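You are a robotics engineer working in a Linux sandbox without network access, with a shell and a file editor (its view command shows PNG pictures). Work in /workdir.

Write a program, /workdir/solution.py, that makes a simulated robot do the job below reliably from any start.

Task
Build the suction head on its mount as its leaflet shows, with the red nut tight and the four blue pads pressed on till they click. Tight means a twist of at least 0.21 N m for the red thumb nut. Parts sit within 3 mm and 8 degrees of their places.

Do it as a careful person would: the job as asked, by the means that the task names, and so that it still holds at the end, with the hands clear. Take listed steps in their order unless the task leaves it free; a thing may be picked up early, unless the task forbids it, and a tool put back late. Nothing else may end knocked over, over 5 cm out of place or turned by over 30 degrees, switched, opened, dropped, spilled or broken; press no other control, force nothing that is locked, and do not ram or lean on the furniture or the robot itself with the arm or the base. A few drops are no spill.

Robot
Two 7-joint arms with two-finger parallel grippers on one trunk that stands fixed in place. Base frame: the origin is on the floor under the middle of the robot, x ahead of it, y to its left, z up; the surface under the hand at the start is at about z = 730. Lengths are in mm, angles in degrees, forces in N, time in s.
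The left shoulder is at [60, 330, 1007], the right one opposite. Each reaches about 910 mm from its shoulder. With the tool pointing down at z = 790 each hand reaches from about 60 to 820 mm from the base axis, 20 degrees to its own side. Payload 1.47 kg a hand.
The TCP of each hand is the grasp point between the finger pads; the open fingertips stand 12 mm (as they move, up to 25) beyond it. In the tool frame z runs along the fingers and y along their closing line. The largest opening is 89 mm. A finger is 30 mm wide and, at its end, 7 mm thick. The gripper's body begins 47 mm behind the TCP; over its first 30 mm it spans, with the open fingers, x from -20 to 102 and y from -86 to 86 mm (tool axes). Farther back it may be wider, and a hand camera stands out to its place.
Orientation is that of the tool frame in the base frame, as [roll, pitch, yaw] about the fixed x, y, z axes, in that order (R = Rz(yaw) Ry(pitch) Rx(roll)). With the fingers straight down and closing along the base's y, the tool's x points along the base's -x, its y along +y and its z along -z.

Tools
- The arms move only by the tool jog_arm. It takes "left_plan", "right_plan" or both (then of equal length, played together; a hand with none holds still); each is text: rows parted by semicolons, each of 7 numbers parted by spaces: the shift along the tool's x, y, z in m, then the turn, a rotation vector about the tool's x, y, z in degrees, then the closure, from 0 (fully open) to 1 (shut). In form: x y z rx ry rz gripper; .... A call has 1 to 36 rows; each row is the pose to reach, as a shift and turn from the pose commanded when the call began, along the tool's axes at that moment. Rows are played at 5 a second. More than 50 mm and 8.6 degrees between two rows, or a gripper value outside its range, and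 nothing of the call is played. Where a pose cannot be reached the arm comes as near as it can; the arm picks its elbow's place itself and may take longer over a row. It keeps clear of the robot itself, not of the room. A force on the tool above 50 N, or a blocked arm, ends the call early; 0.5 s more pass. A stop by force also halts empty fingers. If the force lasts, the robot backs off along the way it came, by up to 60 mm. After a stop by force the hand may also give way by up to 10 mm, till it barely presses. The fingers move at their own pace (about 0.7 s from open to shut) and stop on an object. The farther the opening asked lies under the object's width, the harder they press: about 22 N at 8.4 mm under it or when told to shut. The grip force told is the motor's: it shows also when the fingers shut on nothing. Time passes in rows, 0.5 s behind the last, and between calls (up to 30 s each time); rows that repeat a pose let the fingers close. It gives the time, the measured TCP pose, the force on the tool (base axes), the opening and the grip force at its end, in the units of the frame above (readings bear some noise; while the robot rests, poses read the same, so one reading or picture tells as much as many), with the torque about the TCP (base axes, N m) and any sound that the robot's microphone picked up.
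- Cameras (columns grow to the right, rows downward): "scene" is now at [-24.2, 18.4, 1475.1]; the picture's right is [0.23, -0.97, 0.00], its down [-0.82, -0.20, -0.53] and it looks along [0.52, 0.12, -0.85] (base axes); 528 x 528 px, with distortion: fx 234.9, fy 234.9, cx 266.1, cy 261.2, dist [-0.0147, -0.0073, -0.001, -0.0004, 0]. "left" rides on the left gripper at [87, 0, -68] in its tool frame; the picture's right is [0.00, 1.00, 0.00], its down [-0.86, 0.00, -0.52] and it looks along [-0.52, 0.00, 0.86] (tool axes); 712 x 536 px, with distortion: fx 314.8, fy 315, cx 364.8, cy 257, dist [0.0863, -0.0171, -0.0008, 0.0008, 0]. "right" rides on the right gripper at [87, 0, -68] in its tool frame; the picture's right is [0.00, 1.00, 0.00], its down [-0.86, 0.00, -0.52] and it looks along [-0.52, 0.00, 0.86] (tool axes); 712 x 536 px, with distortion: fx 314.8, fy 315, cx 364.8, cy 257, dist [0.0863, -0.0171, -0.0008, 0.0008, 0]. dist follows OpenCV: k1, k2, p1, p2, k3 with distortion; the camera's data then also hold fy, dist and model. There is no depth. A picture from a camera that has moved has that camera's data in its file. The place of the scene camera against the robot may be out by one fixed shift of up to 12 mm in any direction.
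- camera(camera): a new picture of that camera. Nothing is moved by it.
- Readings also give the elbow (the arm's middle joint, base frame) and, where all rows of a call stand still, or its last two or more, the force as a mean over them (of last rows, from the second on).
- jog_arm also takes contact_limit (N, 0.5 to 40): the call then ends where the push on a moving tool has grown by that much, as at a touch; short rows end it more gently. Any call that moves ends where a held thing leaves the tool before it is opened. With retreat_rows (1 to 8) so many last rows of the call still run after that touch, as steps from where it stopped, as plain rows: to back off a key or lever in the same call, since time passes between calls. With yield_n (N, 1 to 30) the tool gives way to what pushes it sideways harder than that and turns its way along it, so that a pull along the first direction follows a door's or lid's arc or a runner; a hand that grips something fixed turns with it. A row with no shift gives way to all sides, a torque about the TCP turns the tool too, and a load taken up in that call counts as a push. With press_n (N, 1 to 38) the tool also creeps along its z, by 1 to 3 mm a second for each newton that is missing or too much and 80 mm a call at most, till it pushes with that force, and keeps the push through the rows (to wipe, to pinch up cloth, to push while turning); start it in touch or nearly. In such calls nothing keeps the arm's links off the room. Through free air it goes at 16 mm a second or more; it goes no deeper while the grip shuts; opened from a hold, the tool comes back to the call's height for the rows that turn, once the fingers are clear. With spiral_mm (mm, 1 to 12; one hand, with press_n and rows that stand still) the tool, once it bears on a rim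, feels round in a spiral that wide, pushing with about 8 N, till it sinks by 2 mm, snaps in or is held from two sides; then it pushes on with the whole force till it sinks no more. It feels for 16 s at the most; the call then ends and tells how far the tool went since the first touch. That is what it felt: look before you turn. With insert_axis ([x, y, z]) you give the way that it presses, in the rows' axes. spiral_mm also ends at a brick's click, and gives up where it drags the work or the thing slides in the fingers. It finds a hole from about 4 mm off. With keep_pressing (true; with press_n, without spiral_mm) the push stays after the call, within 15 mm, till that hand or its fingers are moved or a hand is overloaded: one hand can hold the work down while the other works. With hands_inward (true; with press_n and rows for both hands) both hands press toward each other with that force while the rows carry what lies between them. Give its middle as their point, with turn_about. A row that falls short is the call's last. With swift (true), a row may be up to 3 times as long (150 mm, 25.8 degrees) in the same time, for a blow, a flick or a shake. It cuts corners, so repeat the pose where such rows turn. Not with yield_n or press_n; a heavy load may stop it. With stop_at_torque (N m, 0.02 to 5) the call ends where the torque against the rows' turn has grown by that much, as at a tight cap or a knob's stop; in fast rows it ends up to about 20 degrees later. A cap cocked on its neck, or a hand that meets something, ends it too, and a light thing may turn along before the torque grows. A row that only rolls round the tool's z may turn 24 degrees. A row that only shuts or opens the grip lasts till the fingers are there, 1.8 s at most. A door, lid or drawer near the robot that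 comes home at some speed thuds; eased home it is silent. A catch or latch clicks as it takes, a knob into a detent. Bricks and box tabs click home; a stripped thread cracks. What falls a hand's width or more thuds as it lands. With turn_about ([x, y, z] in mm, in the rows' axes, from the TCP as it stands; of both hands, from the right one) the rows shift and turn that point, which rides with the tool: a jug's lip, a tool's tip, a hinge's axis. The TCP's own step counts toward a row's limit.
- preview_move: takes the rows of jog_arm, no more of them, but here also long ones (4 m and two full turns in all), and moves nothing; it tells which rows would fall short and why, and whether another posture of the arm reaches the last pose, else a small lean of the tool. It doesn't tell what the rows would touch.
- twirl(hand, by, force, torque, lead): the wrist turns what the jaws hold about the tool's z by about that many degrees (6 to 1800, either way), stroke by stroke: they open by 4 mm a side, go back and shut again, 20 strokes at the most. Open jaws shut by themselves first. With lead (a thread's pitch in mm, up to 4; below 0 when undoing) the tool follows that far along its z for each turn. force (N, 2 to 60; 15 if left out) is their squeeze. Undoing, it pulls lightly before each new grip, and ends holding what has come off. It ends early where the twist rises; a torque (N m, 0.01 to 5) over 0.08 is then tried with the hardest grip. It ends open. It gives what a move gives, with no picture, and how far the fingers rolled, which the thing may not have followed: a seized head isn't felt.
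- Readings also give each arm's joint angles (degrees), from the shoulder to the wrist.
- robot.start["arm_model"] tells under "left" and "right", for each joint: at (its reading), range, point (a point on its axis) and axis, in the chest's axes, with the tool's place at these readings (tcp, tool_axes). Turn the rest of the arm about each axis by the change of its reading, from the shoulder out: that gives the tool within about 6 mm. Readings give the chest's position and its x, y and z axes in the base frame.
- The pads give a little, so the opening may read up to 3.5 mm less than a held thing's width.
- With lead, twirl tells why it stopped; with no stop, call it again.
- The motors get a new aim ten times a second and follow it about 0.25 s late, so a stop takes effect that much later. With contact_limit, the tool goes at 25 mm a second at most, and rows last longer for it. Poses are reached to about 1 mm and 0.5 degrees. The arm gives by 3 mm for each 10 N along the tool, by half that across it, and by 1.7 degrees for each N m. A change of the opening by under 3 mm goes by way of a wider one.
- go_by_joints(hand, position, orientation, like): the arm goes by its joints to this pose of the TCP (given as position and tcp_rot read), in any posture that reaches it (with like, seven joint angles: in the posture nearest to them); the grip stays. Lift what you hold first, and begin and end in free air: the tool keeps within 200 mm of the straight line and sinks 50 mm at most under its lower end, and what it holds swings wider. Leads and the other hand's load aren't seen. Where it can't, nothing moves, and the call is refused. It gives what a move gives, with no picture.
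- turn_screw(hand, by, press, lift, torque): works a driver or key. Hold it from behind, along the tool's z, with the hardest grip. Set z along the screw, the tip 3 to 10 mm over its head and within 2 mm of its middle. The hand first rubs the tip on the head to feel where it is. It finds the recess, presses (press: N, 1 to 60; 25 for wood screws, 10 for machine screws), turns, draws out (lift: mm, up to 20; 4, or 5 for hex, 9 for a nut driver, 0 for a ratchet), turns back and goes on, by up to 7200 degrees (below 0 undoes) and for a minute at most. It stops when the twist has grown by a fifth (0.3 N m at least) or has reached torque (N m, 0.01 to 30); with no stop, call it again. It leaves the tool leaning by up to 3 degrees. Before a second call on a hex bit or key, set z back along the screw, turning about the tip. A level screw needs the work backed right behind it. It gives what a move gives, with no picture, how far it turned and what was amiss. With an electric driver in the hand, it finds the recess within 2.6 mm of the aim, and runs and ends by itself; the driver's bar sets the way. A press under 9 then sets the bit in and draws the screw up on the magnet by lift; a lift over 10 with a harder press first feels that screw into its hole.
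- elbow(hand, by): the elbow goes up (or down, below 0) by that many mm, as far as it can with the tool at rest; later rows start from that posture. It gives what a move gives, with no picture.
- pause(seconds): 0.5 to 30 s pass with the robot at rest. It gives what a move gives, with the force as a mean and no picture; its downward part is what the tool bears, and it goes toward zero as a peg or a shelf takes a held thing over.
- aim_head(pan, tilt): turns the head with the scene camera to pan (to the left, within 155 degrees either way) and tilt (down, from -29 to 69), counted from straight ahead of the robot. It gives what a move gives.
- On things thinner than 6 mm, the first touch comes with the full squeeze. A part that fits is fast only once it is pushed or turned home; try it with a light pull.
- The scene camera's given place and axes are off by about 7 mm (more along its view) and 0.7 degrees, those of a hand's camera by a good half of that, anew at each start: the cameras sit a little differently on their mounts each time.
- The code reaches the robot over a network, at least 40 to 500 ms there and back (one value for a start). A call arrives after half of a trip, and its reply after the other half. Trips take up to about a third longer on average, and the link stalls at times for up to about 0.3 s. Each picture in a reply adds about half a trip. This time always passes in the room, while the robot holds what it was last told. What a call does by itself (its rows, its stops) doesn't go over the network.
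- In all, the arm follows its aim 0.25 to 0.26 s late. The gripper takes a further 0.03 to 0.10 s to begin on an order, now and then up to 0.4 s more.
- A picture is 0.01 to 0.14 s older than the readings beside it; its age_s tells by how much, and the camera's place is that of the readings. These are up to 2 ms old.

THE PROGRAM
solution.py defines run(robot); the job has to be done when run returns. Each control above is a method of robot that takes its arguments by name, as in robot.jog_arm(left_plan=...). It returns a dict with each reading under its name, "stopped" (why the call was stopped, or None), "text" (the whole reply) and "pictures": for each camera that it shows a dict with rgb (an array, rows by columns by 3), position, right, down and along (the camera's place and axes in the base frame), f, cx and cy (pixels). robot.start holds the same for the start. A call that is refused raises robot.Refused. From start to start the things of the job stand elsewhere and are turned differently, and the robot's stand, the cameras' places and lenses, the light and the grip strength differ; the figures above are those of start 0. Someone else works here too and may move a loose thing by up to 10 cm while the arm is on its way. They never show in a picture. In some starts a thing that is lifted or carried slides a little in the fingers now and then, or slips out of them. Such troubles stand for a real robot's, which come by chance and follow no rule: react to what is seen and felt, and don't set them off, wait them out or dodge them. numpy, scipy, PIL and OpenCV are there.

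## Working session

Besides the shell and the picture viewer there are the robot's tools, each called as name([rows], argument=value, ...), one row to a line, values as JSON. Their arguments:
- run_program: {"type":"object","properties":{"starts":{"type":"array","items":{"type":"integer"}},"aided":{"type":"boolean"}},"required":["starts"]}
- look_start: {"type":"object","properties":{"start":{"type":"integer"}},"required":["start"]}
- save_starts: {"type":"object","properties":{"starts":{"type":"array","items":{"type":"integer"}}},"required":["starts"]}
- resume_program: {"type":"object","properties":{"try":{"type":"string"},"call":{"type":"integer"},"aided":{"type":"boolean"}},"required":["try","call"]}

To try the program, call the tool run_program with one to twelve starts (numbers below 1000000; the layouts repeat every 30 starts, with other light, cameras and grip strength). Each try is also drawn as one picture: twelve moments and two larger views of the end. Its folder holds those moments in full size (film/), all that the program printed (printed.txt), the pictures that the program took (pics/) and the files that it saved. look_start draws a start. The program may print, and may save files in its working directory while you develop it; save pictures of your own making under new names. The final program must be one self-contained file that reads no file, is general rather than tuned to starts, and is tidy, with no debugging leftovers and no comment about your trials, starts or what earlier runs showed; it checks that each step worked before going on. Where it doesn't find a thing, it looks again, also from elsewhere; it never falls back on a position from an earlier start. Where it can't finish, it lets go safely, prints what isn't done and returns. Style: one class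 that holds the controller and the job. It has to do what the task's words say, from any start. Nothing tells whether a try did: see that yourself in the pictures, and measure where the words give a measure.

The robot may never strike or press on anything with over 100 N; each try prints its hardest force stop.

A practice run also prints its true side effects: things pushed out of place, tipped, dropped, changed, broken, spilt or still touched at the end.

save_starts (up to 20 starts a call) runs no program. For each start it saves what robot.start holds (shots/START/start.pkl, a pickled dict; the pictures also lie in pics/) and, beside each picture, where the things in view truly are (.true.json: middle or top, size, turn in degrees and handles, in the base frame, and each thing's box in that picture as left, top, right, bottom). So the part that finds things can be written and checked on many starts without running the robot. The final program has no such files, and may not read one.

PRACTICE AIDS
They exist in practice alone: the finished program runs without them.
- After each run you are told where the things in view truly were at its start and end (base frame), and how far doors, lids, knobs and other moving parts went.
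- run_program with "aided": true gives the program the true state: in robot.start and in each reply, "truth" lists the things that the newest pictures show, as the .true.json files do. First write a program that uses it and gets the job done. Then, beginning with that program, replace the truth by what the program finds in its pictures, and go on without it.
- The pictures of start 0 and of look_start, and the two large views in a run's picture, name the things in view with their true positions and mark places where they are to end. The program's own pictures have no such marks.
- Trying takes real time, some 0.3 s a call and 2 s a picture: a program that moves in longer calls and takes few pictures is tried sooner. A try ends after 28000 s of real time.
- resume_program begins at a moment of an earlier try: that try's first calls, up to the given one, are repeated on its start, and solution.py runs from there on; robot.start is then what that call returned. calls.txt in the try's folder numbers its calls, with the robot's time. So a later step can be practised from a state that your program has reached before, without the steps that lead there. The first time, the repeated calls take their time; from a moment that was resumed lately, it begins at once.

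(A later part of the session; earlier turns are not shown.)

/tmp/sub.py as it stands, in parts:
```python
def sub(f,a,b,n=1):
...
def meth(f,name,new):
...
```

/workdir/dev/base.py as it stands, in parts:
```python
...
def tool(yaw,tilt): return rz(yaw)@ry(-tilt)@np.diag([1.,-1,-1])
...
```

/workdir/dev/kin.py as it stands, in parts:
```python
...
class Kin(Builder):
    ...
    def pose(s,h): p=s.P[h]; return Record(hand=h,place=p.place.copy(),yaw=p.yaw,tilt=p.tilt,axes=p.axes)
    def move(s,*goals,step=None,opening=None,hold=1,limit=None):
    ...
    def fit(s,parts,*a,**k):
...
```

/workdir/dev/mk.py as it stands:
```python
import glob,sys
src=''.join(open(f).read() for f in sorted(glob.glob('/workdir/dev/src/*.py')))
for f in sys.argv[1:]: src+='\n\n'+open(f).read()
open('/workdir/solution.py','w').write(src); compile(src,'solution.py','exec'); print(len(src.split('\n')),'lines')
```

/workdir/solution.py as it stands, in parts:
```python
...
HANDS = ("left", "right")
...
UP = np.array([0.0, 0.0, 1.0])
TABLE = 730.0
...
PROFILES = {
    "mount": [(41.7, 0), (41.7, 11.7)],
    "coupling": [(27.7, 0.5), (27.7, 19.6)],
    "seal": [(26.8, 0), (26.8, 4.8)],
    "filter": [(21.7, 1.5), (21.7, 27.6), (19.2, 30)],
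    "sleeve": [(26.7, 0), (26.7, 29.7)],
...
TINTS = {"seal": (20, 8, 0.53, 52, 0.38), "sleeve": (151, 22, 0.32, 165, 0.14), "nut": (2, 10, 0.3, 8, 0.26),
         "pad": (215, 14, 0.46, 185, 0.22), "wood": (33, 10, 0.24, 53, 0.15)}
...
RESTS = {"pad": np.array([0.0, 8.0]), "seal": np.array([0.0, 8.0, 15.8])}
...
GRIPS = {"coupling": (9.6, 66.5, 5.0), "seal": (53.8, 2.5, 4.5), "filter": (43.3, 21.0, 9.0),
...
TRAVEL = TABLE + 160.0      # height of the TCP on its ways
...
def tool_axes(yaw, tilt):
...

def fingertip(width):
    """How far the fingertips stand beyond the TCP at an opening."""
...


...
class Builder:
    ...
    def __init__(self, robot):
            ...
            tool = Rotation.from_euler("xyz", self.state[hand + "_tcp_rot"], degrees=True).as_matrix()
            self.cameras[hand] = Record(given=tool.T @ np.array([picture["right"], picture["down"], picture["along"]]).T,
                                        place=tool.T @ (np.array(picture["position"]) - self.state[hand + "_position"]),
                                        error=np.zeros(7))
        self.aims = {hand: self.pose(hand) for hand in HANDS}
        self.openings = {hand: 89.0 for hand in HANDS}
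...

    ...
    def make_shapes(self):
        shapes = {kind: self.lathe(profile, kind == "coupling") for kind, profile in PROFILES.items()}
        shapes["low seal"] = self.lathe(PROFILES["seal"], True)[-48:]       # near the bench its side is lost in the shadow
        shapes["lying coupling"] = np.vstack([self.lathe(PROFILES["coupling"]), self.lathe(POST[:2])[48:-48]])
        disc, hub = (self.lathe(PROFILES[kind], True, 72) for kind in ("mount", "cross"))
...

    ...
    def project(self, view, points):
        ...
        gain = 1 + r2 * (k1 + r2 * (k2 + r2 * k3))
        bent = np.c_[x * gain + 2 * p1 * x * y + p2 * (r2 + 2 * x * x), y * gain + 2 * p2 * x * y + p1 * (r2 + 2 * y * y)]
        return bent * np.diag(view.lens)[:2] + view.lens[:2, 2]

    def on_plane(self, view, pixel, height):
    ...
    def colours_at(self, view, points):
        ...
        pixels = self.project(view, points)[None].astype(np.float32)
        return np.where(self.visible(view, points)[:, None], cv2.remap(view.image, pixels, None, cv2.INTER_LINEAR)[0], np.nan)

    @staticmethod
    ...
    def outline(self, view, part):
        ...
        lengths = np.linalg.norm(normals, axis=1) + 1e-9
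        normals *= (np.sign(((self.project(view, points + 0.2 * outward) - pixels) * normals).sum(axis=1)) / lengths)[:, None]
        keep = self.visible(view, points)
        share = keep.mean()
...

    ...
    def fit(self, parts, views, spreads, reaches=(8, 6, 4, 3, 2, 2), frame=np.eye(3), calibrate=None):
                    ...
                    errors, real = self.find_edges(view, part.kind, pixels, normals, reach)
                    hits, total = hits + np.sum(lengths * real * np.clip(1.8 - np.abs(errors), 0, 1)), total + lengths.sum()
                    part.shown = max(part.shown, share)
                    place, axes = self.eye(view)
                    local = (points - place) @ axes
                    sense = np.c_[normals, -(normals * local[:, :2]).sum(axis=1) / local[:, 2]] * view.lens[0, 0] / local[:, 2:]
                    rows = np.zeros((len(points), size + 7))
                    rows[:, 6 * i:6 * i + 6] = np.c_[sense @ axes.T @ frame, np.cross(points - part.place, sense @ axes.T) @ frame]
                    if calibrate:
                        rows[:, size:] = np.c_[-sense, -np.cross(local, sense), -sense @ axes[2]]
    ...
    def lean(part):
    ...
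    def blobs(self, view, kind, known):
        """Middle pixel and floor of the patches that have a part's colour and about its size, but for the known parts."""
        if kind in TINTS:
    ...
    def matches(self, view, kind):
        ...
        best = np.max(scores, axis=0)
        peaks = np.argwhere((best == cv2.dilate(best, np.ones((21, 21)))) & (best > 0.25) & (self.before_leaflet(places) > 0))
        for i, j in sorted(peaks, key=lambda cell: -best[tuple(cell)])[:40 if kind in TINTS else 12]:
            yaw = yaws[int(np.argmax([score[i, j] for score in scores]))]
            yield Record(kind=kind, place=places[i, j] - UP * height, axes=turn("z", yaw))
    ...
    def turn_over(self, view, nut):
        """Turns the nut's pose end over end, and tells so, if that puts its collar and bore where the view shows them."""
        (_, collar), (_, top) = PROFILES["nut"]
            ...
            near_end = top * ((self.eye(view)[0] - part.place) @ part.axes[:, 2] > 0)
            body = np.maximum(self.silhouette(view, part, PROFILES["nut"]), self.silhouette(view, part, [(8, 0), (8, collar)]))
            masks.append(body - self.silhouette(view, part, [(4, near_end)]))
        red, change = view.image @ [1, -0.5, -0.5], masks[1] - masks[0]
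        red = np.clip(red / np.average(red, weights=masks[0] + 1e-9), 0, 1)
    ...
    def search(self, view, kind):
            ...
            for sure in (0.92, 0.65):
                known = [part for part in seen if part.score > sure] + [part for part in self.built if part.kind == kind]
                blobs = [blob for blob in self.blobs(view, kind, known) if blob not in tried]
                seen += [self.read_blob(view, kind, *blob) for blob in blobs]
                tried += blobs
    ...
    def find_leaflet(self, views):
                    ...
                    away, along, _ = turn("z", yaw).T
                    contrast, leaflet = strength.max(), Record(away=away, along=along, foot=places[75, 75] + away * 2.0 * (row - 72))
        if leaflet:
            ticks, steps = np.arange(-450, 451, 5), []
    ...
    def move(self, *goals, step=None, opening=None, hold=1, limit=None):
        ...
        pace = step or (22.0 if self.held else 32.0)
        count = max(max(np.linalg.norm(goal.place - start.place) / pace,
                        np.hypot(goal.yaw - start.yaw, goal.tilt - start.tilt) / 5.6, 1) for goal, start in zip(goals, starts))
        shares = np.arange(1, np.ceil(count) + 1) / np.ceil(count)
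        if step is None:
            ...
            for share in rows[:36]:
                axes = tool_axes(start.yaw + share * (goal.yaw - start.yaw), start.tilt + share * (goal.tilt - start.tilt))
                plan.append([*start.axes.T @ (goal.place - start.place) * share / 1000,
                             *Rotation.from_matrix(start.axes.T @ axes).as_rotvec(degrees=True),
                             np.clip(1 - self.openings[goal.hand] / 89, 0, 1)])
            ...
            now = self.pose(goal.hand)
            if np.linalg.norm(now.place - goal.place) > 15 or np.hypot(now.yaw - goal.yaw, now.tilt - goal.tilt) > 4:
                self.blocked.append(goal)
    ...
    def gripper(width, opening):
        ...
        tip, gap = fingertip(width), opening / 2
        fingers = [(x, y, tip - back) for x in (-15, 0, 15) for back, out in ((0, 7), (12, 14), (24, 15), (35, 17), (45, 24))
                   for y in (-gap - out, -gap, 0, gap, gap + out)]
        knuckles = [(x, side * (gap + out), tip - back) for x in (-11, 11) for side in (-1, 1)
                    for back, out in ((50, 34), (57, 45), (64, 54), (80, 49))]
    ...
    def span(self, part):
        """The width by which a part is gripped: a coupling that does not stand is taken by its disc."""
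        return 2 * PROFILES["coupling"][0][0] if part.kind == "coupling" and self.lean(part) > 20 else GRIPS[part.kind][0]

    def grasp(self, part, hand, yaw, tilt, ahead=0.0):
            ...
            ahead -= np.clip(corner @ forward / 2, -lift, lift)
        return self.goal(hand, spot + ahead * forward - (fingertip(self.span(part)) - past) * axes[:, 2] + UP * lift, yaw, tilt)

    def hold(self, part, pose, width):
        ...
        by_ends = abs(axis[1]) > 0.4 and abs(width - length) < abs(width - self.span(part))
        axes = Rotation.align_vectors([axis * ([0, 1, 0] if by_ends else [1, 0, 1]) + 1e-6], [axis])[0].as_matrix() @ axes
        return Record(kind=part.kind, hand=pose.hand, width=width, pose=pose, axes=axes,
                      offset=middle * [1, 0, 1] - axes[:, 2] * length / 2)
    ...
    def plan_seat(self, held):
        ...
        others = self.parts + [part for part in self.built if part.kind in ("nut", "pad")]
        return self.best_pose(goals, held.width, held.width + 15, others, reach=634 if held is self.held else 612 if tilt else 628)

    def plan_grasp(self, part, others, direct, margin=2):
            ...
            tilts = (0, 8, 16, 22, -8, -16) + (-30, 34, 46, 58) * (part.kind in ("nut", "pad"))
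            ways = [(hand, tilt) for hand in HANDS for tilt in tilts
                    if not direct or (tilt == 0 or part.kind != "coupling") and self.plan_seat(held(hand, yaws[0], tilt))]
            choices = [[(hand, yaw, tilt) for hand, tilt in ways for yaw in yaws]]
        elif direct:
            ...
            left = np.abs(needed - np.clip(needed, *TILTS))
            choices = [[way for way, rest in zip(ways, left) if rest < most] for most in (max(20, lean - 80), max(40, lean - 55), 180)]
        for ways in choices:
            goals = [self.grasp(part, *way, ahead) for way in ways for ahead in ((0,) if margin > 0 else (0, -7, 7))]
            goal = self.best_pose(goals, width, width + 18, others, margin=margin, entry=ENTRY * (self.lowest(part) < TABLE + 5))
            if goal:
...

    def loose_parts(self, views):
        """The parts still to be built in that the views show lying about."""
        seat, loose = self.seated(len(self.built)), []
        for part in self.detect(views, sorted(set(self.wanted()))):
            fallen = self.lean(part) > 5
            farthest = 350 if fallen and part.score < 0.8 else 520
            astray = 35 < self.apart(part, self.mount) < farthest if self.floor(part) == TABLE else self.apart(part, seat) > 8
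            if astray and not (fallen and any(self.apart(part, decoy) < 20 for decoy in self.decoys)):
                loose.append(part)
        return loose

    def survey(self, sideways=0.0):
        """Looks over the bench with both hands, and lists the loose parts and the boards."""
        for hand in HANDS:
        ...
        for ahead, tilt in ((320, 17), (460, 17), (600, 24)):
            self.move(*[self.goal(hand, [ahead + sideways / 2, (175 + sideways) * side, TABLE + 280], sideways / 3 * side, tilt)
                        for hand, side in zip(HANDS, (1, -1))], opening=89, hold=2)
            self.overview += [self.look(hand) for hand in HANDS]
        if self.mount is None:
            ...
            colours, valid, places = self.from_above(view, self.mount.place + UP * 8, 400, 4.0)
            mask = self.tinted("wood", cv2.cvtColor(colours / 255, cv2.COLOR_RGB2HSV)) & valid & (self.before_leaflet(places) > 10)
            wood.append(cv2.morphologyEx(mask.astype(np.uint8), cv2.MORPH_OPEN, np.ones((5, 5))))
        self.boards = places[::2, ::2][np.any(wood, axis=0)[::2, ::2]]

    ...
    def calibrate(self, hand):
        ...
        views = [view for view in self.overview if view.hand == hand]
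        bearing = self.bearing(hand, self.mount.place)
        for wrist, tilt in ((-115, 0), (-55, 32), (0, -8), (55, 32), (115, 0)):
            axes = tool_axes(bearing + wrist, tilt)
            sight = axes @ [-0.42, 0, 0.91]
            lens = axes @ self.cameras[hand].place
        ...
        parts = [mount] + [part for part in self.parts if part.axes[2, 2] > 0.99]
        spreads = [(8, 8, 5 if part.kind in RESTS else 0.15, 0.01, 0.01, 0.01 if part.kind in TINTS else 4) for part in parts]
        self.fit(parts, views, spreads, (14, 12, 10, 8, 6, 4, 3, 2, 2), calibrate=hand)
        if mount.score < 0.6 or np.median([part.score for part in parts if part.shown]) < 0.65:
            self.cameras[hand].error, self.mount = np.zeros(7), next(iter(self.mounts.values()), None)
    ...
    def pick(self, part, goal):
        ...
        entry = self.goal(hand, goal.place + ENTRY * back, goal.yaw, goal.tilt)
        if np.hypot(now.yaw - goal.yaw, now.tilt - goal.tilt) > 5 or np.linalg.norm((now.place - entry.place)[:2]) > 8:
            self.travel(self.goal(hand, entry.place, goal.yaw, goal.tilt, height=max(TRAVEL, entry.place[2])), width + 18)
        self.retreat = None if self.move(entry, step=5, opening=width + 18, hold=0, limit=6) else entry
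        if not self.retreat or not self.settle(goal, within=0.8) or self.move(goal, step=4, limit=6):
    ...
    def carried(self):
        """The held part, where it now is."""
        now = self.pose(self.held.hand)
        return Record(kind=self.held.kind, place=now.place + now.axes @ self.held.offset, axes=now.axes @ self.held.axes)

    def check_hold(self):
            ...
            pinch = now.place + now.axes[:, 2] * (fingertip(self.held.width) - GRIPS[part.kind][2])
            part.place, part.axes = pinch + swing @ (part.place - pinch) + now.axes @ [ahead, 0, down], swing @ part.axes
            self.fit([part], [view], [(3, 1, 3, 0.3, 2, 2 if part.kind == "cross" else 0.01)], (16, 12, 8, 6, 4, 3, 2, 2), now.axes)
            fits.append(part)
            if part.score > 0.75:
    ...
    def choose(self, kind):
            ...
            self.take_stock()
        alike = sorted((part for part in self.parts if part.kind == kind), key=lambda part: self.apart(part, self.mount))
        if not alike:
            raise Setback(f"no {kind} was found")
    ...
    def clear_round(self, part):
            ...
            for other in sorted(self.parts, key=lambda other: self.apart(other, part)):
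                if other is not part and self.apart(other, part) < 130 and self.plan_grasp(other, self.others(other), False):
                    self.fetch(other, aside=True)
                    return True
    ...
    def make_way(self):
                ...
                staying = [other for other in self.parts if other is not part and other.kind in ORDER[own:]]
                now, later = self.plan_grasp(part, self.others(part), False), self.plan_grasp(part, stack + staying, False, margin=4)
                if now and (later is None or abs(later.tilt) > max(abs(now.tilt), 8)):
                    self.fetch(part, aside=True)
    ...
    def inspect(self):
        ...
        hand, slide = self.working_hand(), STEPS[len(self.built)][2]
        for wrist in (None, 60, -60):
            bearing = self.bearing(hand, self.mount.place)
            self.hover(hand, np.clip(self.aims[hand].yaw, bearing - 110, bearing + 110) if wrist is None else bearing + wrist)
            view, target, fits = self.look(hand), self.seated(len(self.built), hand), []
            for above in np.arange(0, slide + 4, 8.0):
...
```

```bash
cd /workdir; cp -r dev/src /tmp/src_bak6; cat > /tmp/e3.py <<'EOF'
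exec(open('/tmp/sub.py').read())
sub(I,'''            self.cameras[hand] = Record(given=tool.T @ np.array([picture["right"], picture["down"], picture["along"]]).T,
                                        place=tool.T @ (np.array(picture["position"]) - self.state[hand + "_position"]),
                                        error=np.zeros(7))
''','''            axes = np.array([picture["right"], picture["down"], picture["along"]]).T
            place = np.array(picture["position"]) - self.state[hand + "_position"]
            # The error holds the camera's shift and turn on its mount, and the error of the hand's height.
            self.cameras[hand] = Record(given=tool.T @ axes, place=tool.T @ place, error=np.zeros(7))
''')
sub(B,'''        shapes["low seal"] = self.lathe(PROFILES["seal"], True)[-48:]       # near the bench its side is lost in the shadow
''','''        shapes["low seal"] = self.lathe(PROFILES["seal"], True)[-48:]  # near the bench its side is lost in shadow
''')
sub(B,'''        bent = np.c_[x * gain + 2 * p1 * x * y + p2 * (r2 + 2 * x * x), y * gain + 2 * p2 * x * y + p1 * (r2 + 2 * y * y)]
''','''        bent = np.c_[x * gain + 2 * p1 * x * y + p2 * (r2 + 2 * x * x),
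                     y * gain + 2 * p2 * x * y + p1 * (r2 + 2 * y * y)]
''')
sub(B,'''        return np.where(self.visible(view, points)[:, None], cv2.remap(view.image, pixels, None, cv2.INTER_LINEAR)[0], np.nan)
''','''        colours = cv2.remap(view.image, pixels, None, cv2.INTER_LINEAR)[0]
        return np.where(self.visible(view, points)[:, None], colours, np.nan)
''')
sub(B,'''        normals *= (np.sign(((self.project(view, points + 0.2 * outward) - pixels) * normals).sum(axis=1)) / lengths)[:, None]
''','''        sides = np.sign(((self.project(view, points + 0.2 * outward) - pixels) * normals).sum(axis=1))
        normals *= (sides / lengths)[:, None]
''')
sub(B,'''                    hits, total = hits + np.sum(lengths * real * np.clip(1.8 - np.abs(errors), 0, 1)), total + lengths.sum()
''','''                    hits += np.sum(lengths * real * np.clip(1.8 - np.abs(errors), 0, 1))
                    total += lengths.sum()
''')
sub(B,'''                    sense = np.c_[normals, -(normals * local[:, :2]).sum(axis=1) / local[:, 2]] * view.lens[0, 0] / local[:, 2:]
''','''                    sense = np.c_[normals, -(normals * local[:, :2]).sum(axis=1) / local[:, 2]]
                    sense = sense * view.lens[0, 0] / local[:, 2:]
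                    shifts = sense @ axes.T
''')
sub(B,'''np.c_[sense @ axes.T @ frame, np.cross(points - part.place, sense @ axes.T) @ frame]''','''np.c_[shifts @ frame, np.cross(points - part.place, shifts) @ frame]''')
sub(C,'''"""Middle pixel and floor of the patches that have a part's colour and about its size, but for the known parts."""''','''"""Middle pixel and floor of the patches with a part's colour and about its size, but for the known parts."""''')
sub(C,'''        peaks = np.argwhere((best == cv2.dilate(best, np.ones((21, 21)))) & (best > 0.25) & (self.before_leaflet(places) > 0))
''','''        peaks = np.argwhere((best == cv2.dilate(best, np.ones((21, 21)))) & (best > 0.25)
                            & (self.before_leaflet(places) > 0))
''')
sub(C,'''"""Turns the nut's pose end over end, and tells so, if that puts its collar and bore where the view shows them."""''','''"""Turns the nut's pose end over end, and tells so, if its collar and bore then fit the view better."""''')
sub(C,'''            body = np.maximum(self.silhouette(view, part, PROFILES["nut"]), self.silhouette(view, part, [(8, 0), (8, collar)]))
''','''            body = np.maximum(*(self.silhouette(view, part, rings) for rings in (PROFILES["nut"], [(8, 0), (8, collar)])))
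''')
sub(C,'''            body = np.maximum(*(self.silhouette(view, part, rings) for rings in (PROFILES["nut"], [(8, 0), (8, collar)])))
''','''            body = np.maximum(self.silhouette(view, part, PROFILES["nut"]),
                              self.silhouette(view, part, [(8, 0), (8, collar)]))
''')
sub(C,'''                known = [part for part in seen if part.score > sure] + [part for part in self.built if part.kind == kind]
''','''                known = [part for part in seen if part.score > sure]
                known += [part for part in self.built if part.kind == kind]
''')
sub(C,'''                    contrast, leaflet = strength.max(), Record(away=away, along=along, foot=places[75, 75] + away * 2.0 * (row - 72))
''','''                    contrast = strength.max()
                    leaflet = Record(away=away, along=along, foot=places[75, 75] + away * 2.0 * (row - 72))
''')
sub(D,'''        count = max(max(np.linalg.norm(goal.place - start.place) / pace,
                        np.hypot(goal.yaw - start.yaw, goal.tilt - start.tilt) / 5.6, 1) for goal, start in zip(goals, starts))
''','''        count = max(max(np.linalg.norm(goal.place - start.place) / pace, swing(start, goal) / 5.6, 1)
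                    for goal, start in zip(goals, starts))
''')
sub(D,'''                axes = tool_axes(start.yaw + share * (goal.yaw - start.yaw), start.tilt + share * (goal.tilt - start.tilt))
''','''                axes = tool_axes(start.yaw + share * (goal.yaw - start.yaw),
                                 start.tilt + share * (goal.tilt - start.tilt))
''')
sub(D,"np.hypot(now.yaw - goal.yaw, now.tilt - goal.tilt) > 4","angle_between(now, goal) > 4")
sub(D,"swing(start, goal)","angle_between(start, goal)")
sub(J,"np.hypot(now.yaw - goal.yaw, now.tilt - goal.tilt) > 5","angle_between(now, goal) > 5")
sub(H,'''def fingertip(width):''','''def angle_between(pose, other):
    return np.hypot(pose.yaw - other.yaw, pose.tilt - other.tilt)


def fingertip(width):''')
sub(D,'''        fingers = [(x, y, tip - back) for x in (-15, 0, 15) for back, out in ((0, 7), (12, 14), (24, 15), (35, 17), (45, 24))
''','''        fingers = [(x, y, tip - back) for x in (-15, 0, 15)
                   for back, out in ((0, 7), (12, 14), (24, 15), (35, 17), (45, 24))
''')
sub(D,'''        return 2 * PROFILES["coupling"][0][0] if part.kind == "coupling" and self.lean(part) > 20 else GRIPS[part.kind][0]
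''','''        by_disc = part.kind == "coupling" and self.lean(part) > 20
        return 2 * PROFILES["coupling"][0][0] if by_disc else GRIPS[part.kind][0]
''')
sub(D,'''        return self.goal(hand, spot + ahead * forward - (fingertip(self.span(part)) - past) * axes[:, 2] + UP * lift, yaw, tilt)
''','''        place = spot + ahead * forward - (fingertip(self.span(part)) - past) * axes[:, 2] + UP * lift
        return self.goal(hand, place, yaw, tilt)
''')
sub(D,'''        axes = Rotation.align_vectors([axis * ([0, 1, 0] if by_ends else [1, 0, 1]) + 1e-6], [axis])[0].as_matrix() @ axes
''','''        squared = axis * ([0, 1, 0] if by_ends else [1, 0, 1]) + 1e-6
        axes = Rotation.align_vectors([squared], [axis])[0].as_matrix() @ axes
''')
sub(D,'''        return self.best_pose(goals, held.width, held.width + 15, others, reach=634 if held is self.held else 612 if tilt else 628)
''','''        reach = 634 if held is self.held else 612 if tilt else 628
        return self.best_pose(goals, held.width, held.width + 15, others, reach)
''')
sub(D,'''            ways = [(hand, tilt) for hand in HANDS for tilt in tilts
                    if not direct or (tilt == 0 or part.kind != "coupling") and self.plan_seat(held(hand, yaws[0], tilt))]
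''','''            tilts = (0,) if direct and part.kind == "coupling" else tilts
            ways = [(hand, tilt) for hand in HANDS for tilt in tilts
                    if not direct or self.plan_seat(held(hand, yaws[0], tilt))]
''')
sub(D,'''            choices = [[way for way, rest in zip(ways, left) if rest < most] for most in (max(20, lean - 80), max(40, lean - 55), 180)]
''','''            choices = [[way for way, rest in zip(ways, left) if rest < most]
                       for most in (max(20, lean - 80), max(40, lean - 55), 180)]
        entry = ENTRY * (self.lowest(part) < TABLE + 5)
''')
sub(D,"margin=margin, entry=ENTRY * (self.lowest(part) < TABLE + 5))","margin=margin, entry=entry)")
meth(J,'loose_parts','''    def loose_parts(self, views):
        """The parts still to be built in that the views show lying about."""
        seat, loose = self.seated(len(self.built)), []
        for part in self.detect(views, sorted(set(self.wanted()))):
            fallen = self.lean(part) > 5
            if self.floor(part) == TABLE:
                about = 35 < self.apart(part, self.mount) < (350 if fallen and part.score < 0.8 else 520)
            else:
                about = self.apart(part, seat) > 8
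            if about and not (fallen and any(self.apart(part, decoy) < 20 for decoy in self.decoys)):
                loose.append(part)
        return loose
''')
sub(J,'''            self.move(*[self.goal(hand, [ahead + sideways / 2, (175 + sideways) * side, TABLE + 280], sideways / 3 * side, tilt)
                        for hand, side in zip(HANDS, (1, -1))], opening=89, hold=2)
''','''            place = np.array([ahead + sideways / 2, 175 + sideways, TABLE + 280])
            self.move(*[self.goal(hand, place * [1, side, 1], sideways / 3 * side, tilt)
                        for hand, side in zip(HANDS, (1, -1))], opening=89, hold=2)
''')
sub(J,'''            mask = self.tinted("wood", cv2.cvtColor(colours / 255, cv2.COLOR_RGB2HSV)) & valid & (self.before_leaflet(places) > 10)
''','''            mask = self.tinted("wood", cv2.cvtColor(colours / 255, cv2.COLOR_RGB2HSV))
            mask &= valid & (self.before_leaflet(places) > 10)
''')
sub(J,'''        spreads = [(8, 8, 5 if part.kind in RESTS else 0.15, 0.01, 0.01, 0.01 if part.kind in TINTS else 4) for part in parts]
''','''        spreads = [(8, 8, 5 if part.kind in RESTS else 0.15, 0.01, 0.01, 0.01 if part.kind in TINTS else 4)
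                   for part in parts]
''')
sub(J,'''            self.travel(self.goal(hand, entry.place, goal.yaw, goal.tilt, height=max(TRAVEL, entry.place[2])), width + 18)
''','''            above = self.goal(hand, entry.place, goal.yaw, goal.tilt, height=max(TRAVEL, entry.place[2]))
            self.travel(above, opening=width + 18)
''')
sub(J,'''        now = self.pose(self.held.hand)
        return Record(kind=self.held.kind, place=now.place + now.axes @ self.held.offset, axes=now.axes @ self.held.axes)
''','''        held, now = self.held, self.pose(self.held.hand)
        return Record(kind=held.kind, place=now.place + now.axes @ held.offset, axes=now.axes @ held.axes)
''')
sub(J,'''            part.place, part.axes = pinch + swing @ (part.place - pinch) + now.axes @ [ahead, 0, down], swing @ part.axes
            self.fit([part], [view], [(3, 1, 3, 0.3, 2, 2 if part.kind == "cross" else 0.01)], (16, 12, 8, 6, 4, 3, 2, 2), now.axes)
''','''            part.place = pinch + swing @ (part.place - pinch) + now.axes @ [ahead, 0, down]
            part.axes = swing @ part.axes
            spread = (3, 1, 3, 0.3, 2, 2 if part.kind == "cross" else 0.01)
            self.fit([part], [view], [spread], (16, 12, 8, 6, 4, 3, 2, 2), now.axes)
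''')
sub(J,'''        alike = sorted((part for part in self.parts if part.kind == kind), key=lambda part: self.apart(part, self.mount))
''','''        alike = [part for part in self.parts if part.kind == kind]
        alike.sort(key=lambda part: self.apart(part, self.mount))
''')
sub(J,'''                if other is not part and self.apart(other, part) < 130 and self.plan_grasp(other, self.others(other), False):
''','''                near = other is not part and self.apart(other, part) < 130
                if near and self.plan_grasp(other, self.others(other), False):
''')
sub(J,'''                now, later = self.plan_grasp(part, self.others(part), False), self.plan_grasp(part, stack + staying, False, margin=4)
''','''                now = self.plan_grasp(part, self.others(part), False)
                later = self.plan_grasp(part, stack + staying, False, margin=4)
''')
sub(F,'''        for wrist in (None, 60, -60):
            bearing = self.bearing(hand, self.mount.place)
            self.hover(hand, np.clip(self.aims[hand].yaw, bearing - 110, bearing + 110) if wrist is None else bearing + wrist)
''','''        bearing = self.bearing(hand, self.mount.place)
        for wrist in (np.clip(self.aims[hand].yaw - bearing, -110, 110), 60, -60):
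            self.hover(hand, bearing + wrist)
''')
import re
for f in (H,I,B,C,D,J,F):
    s=open(f).read()
    if f not in (I,): s=re.sub(r'(?<=\S) {3,}# (?!---)','  # ',s)
    open(f,'w').write(s)
EOF
python3 /tmp/e3.py; python3 dev/mk.py dev/run.py; awk 'length>120{print substr(FILENAME,9,1)":"FNR":"$0}' dev/src/*.py; sed -n 1,62p solution.py; timeout 300 python3 dev/kin.py 5 19 | cut -c1-250; tail -8 solution.py
```

```text
1381 lines
"""Builds the suction head on its mount.

Order of the leaflet: coupling, seal, filter, sleeve, seal, cross, red nut, four pads.
Everything is found with the hand cameras, by fitting the parts' outlines to the pictures.
Lengths are in mm, angles in degrees, places in the base frame.
"""
from types import SimpleNamespace as Record

import cv2
import numpy as np
from scipy.spatial.transform import Rotation

HANDS = ("left", "right")
SHOULDERS = {"left": np.array([60.0, 330.0, 1007.0]), "right": np.array([60.0, -330.0, 1007.0])}
UP = np.array([0.0, 0.0, 1.0])
TABLE = 730.0
SHELF = TABLE + 83.4  # the top of the seated cross

# Outer profiles (radius, height over the underside) of the round bodies.
PROFILES = {
    "mount": [(41.7, 0), (41.7, 11.7)],
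    "coupling": [(27.7, 0.5), (27.7, 19.6)],
    "seal": [(26.8, 0), (26.8, 4.8)],
    "filter": [(21.7, 1.5), (21.7, 27.6), (19.2, 30)],
    "sleeve": [(26.7, 0), (26.7, 29.7)],
    "cross": [(27.8, 0), (27.8, 11.7)],
    "nut": [(15.4, 4.5), (15.4, 14.7)],
    "pad": [(9.2, 0), (9.2, 11), (13.9, 15), (9, 19), (14.9, 27)],
}
POST = [(7.6, 26.0), (7.6, 59.5), (4.0, 86.0)]  # the post on the coupling
# Hue, hue tolerance and least saturation of the coloured parts; then hue and least saturation in glare.
TINTS = {"seal": (20, 8, 0.53, 52, 0.38), "sleeve": (151, 22, 0.32, 165, 0.14), "nut": (2, 10, 0.3, 8, 0.26),
         "pad": (215, 14, 0.46, 185, 0.22), "wood": (33, 10, 0.24, 53, 0.15)}
# The others are all but colourless: their range of brightness, against that of the whole picture.
GREYS = {"mount": (0.8, 9.0), "coupling": (0.0, 1.35), "filter": (0.95, 9.0), "cross": (0.8, 9.0)}
# Heights at which an upright part may rest: on the table, on a board, on its pedestal.
RESTS = {"pad": np.array([0.0, 8.0]), "seal": np.array([0.0, 8.0, 15.8])}
LYING = {"pad": 75.0, "coupling": 107.0}  # how far these lean when they lie on their sides
NIPPLES = 54.0 * np.array([[1, 0, 0], [0, 1, 0], [-1, 0, 0], [0, -1, 0]])
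# Width across the fingers, height of the held spot, and how far the fingertips pass that spot.
GRIPS = {"coupling": (9.6, 66.5, 5.0), "seal": (53.8, 2.5, 4.5), "filter": (43.3, 21.0, 9.0),
         "sleeve": (52.8, 21.0, 9.0), "cross": (60.8, 6.0, 3.8), "nut": (31.2, 9.5, 5.5), "pad": (29.0, 27.0, 16.0)}
# The leaflet's steps: part, height of its underside when seated, and how far it slides down a close fit.
STEPS = [("coupling", 12.0, 9.0), ("seal", 31.8, 51.0), ("filter", 36.7, 46.0), ("sleeve", 36.7, 31.0),
         ("seal", 66.7, 16.0), ("cross", 71.7, 27.0), ("nut", 83.6, 7.0), *[("pad", 83.6, 10.0)] * 4]
ORDER = [kind for kind, _, _ in STEPS]
KEYED = ("coupling", "cross")  # these sit on a square
REVERSIBLE = ("seal", "filter", "sleeve")  # these are alike at both ends
THREAD = 8.0  # how far above its seat the nut takes the thread
PITCH = 1.25
TRAVEL = TABLE + 160.0  # height of the TCP on its ways
TILTS = (-30.0, 60.0)  # how far the tool can lean close over the table
ENTRY = 50.0  # length of the last way to a part, along the fingers
SHADOW = 110.0  # a part this near to the mount may be hidden under the cross
LEAFLET = 420.0  # width of the leaflet
STATION = 440.0  # how far to each side of the mount the next leaflets begin
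PATIENCE = 12  # setbacks after which the job is given up


def turn(axis, degrees):
    return Rotation.from_euler(axis, degrees, degrees=True).as_matrix()

5 5.1s cou:l/t16 >470,113 cou:l sea:l fil:l sle:l/t16 sea:l cro:r/t16 nut:l pad:l pad:l pad:r pad:l [OK]
19 8.3s cou:r sea:r fil:l sle:l sea:l pad:r >580,98 pad:r >490,83 cro:r nut:r pad:r pad:l pad:l pad:r/t-30 >357,-94 pad:r/t-15 >370,-97 pad:r [OK]

    @staticmethod
    def say(text):
        print(text)


def run(robot):
    Builder(robot).build()
```

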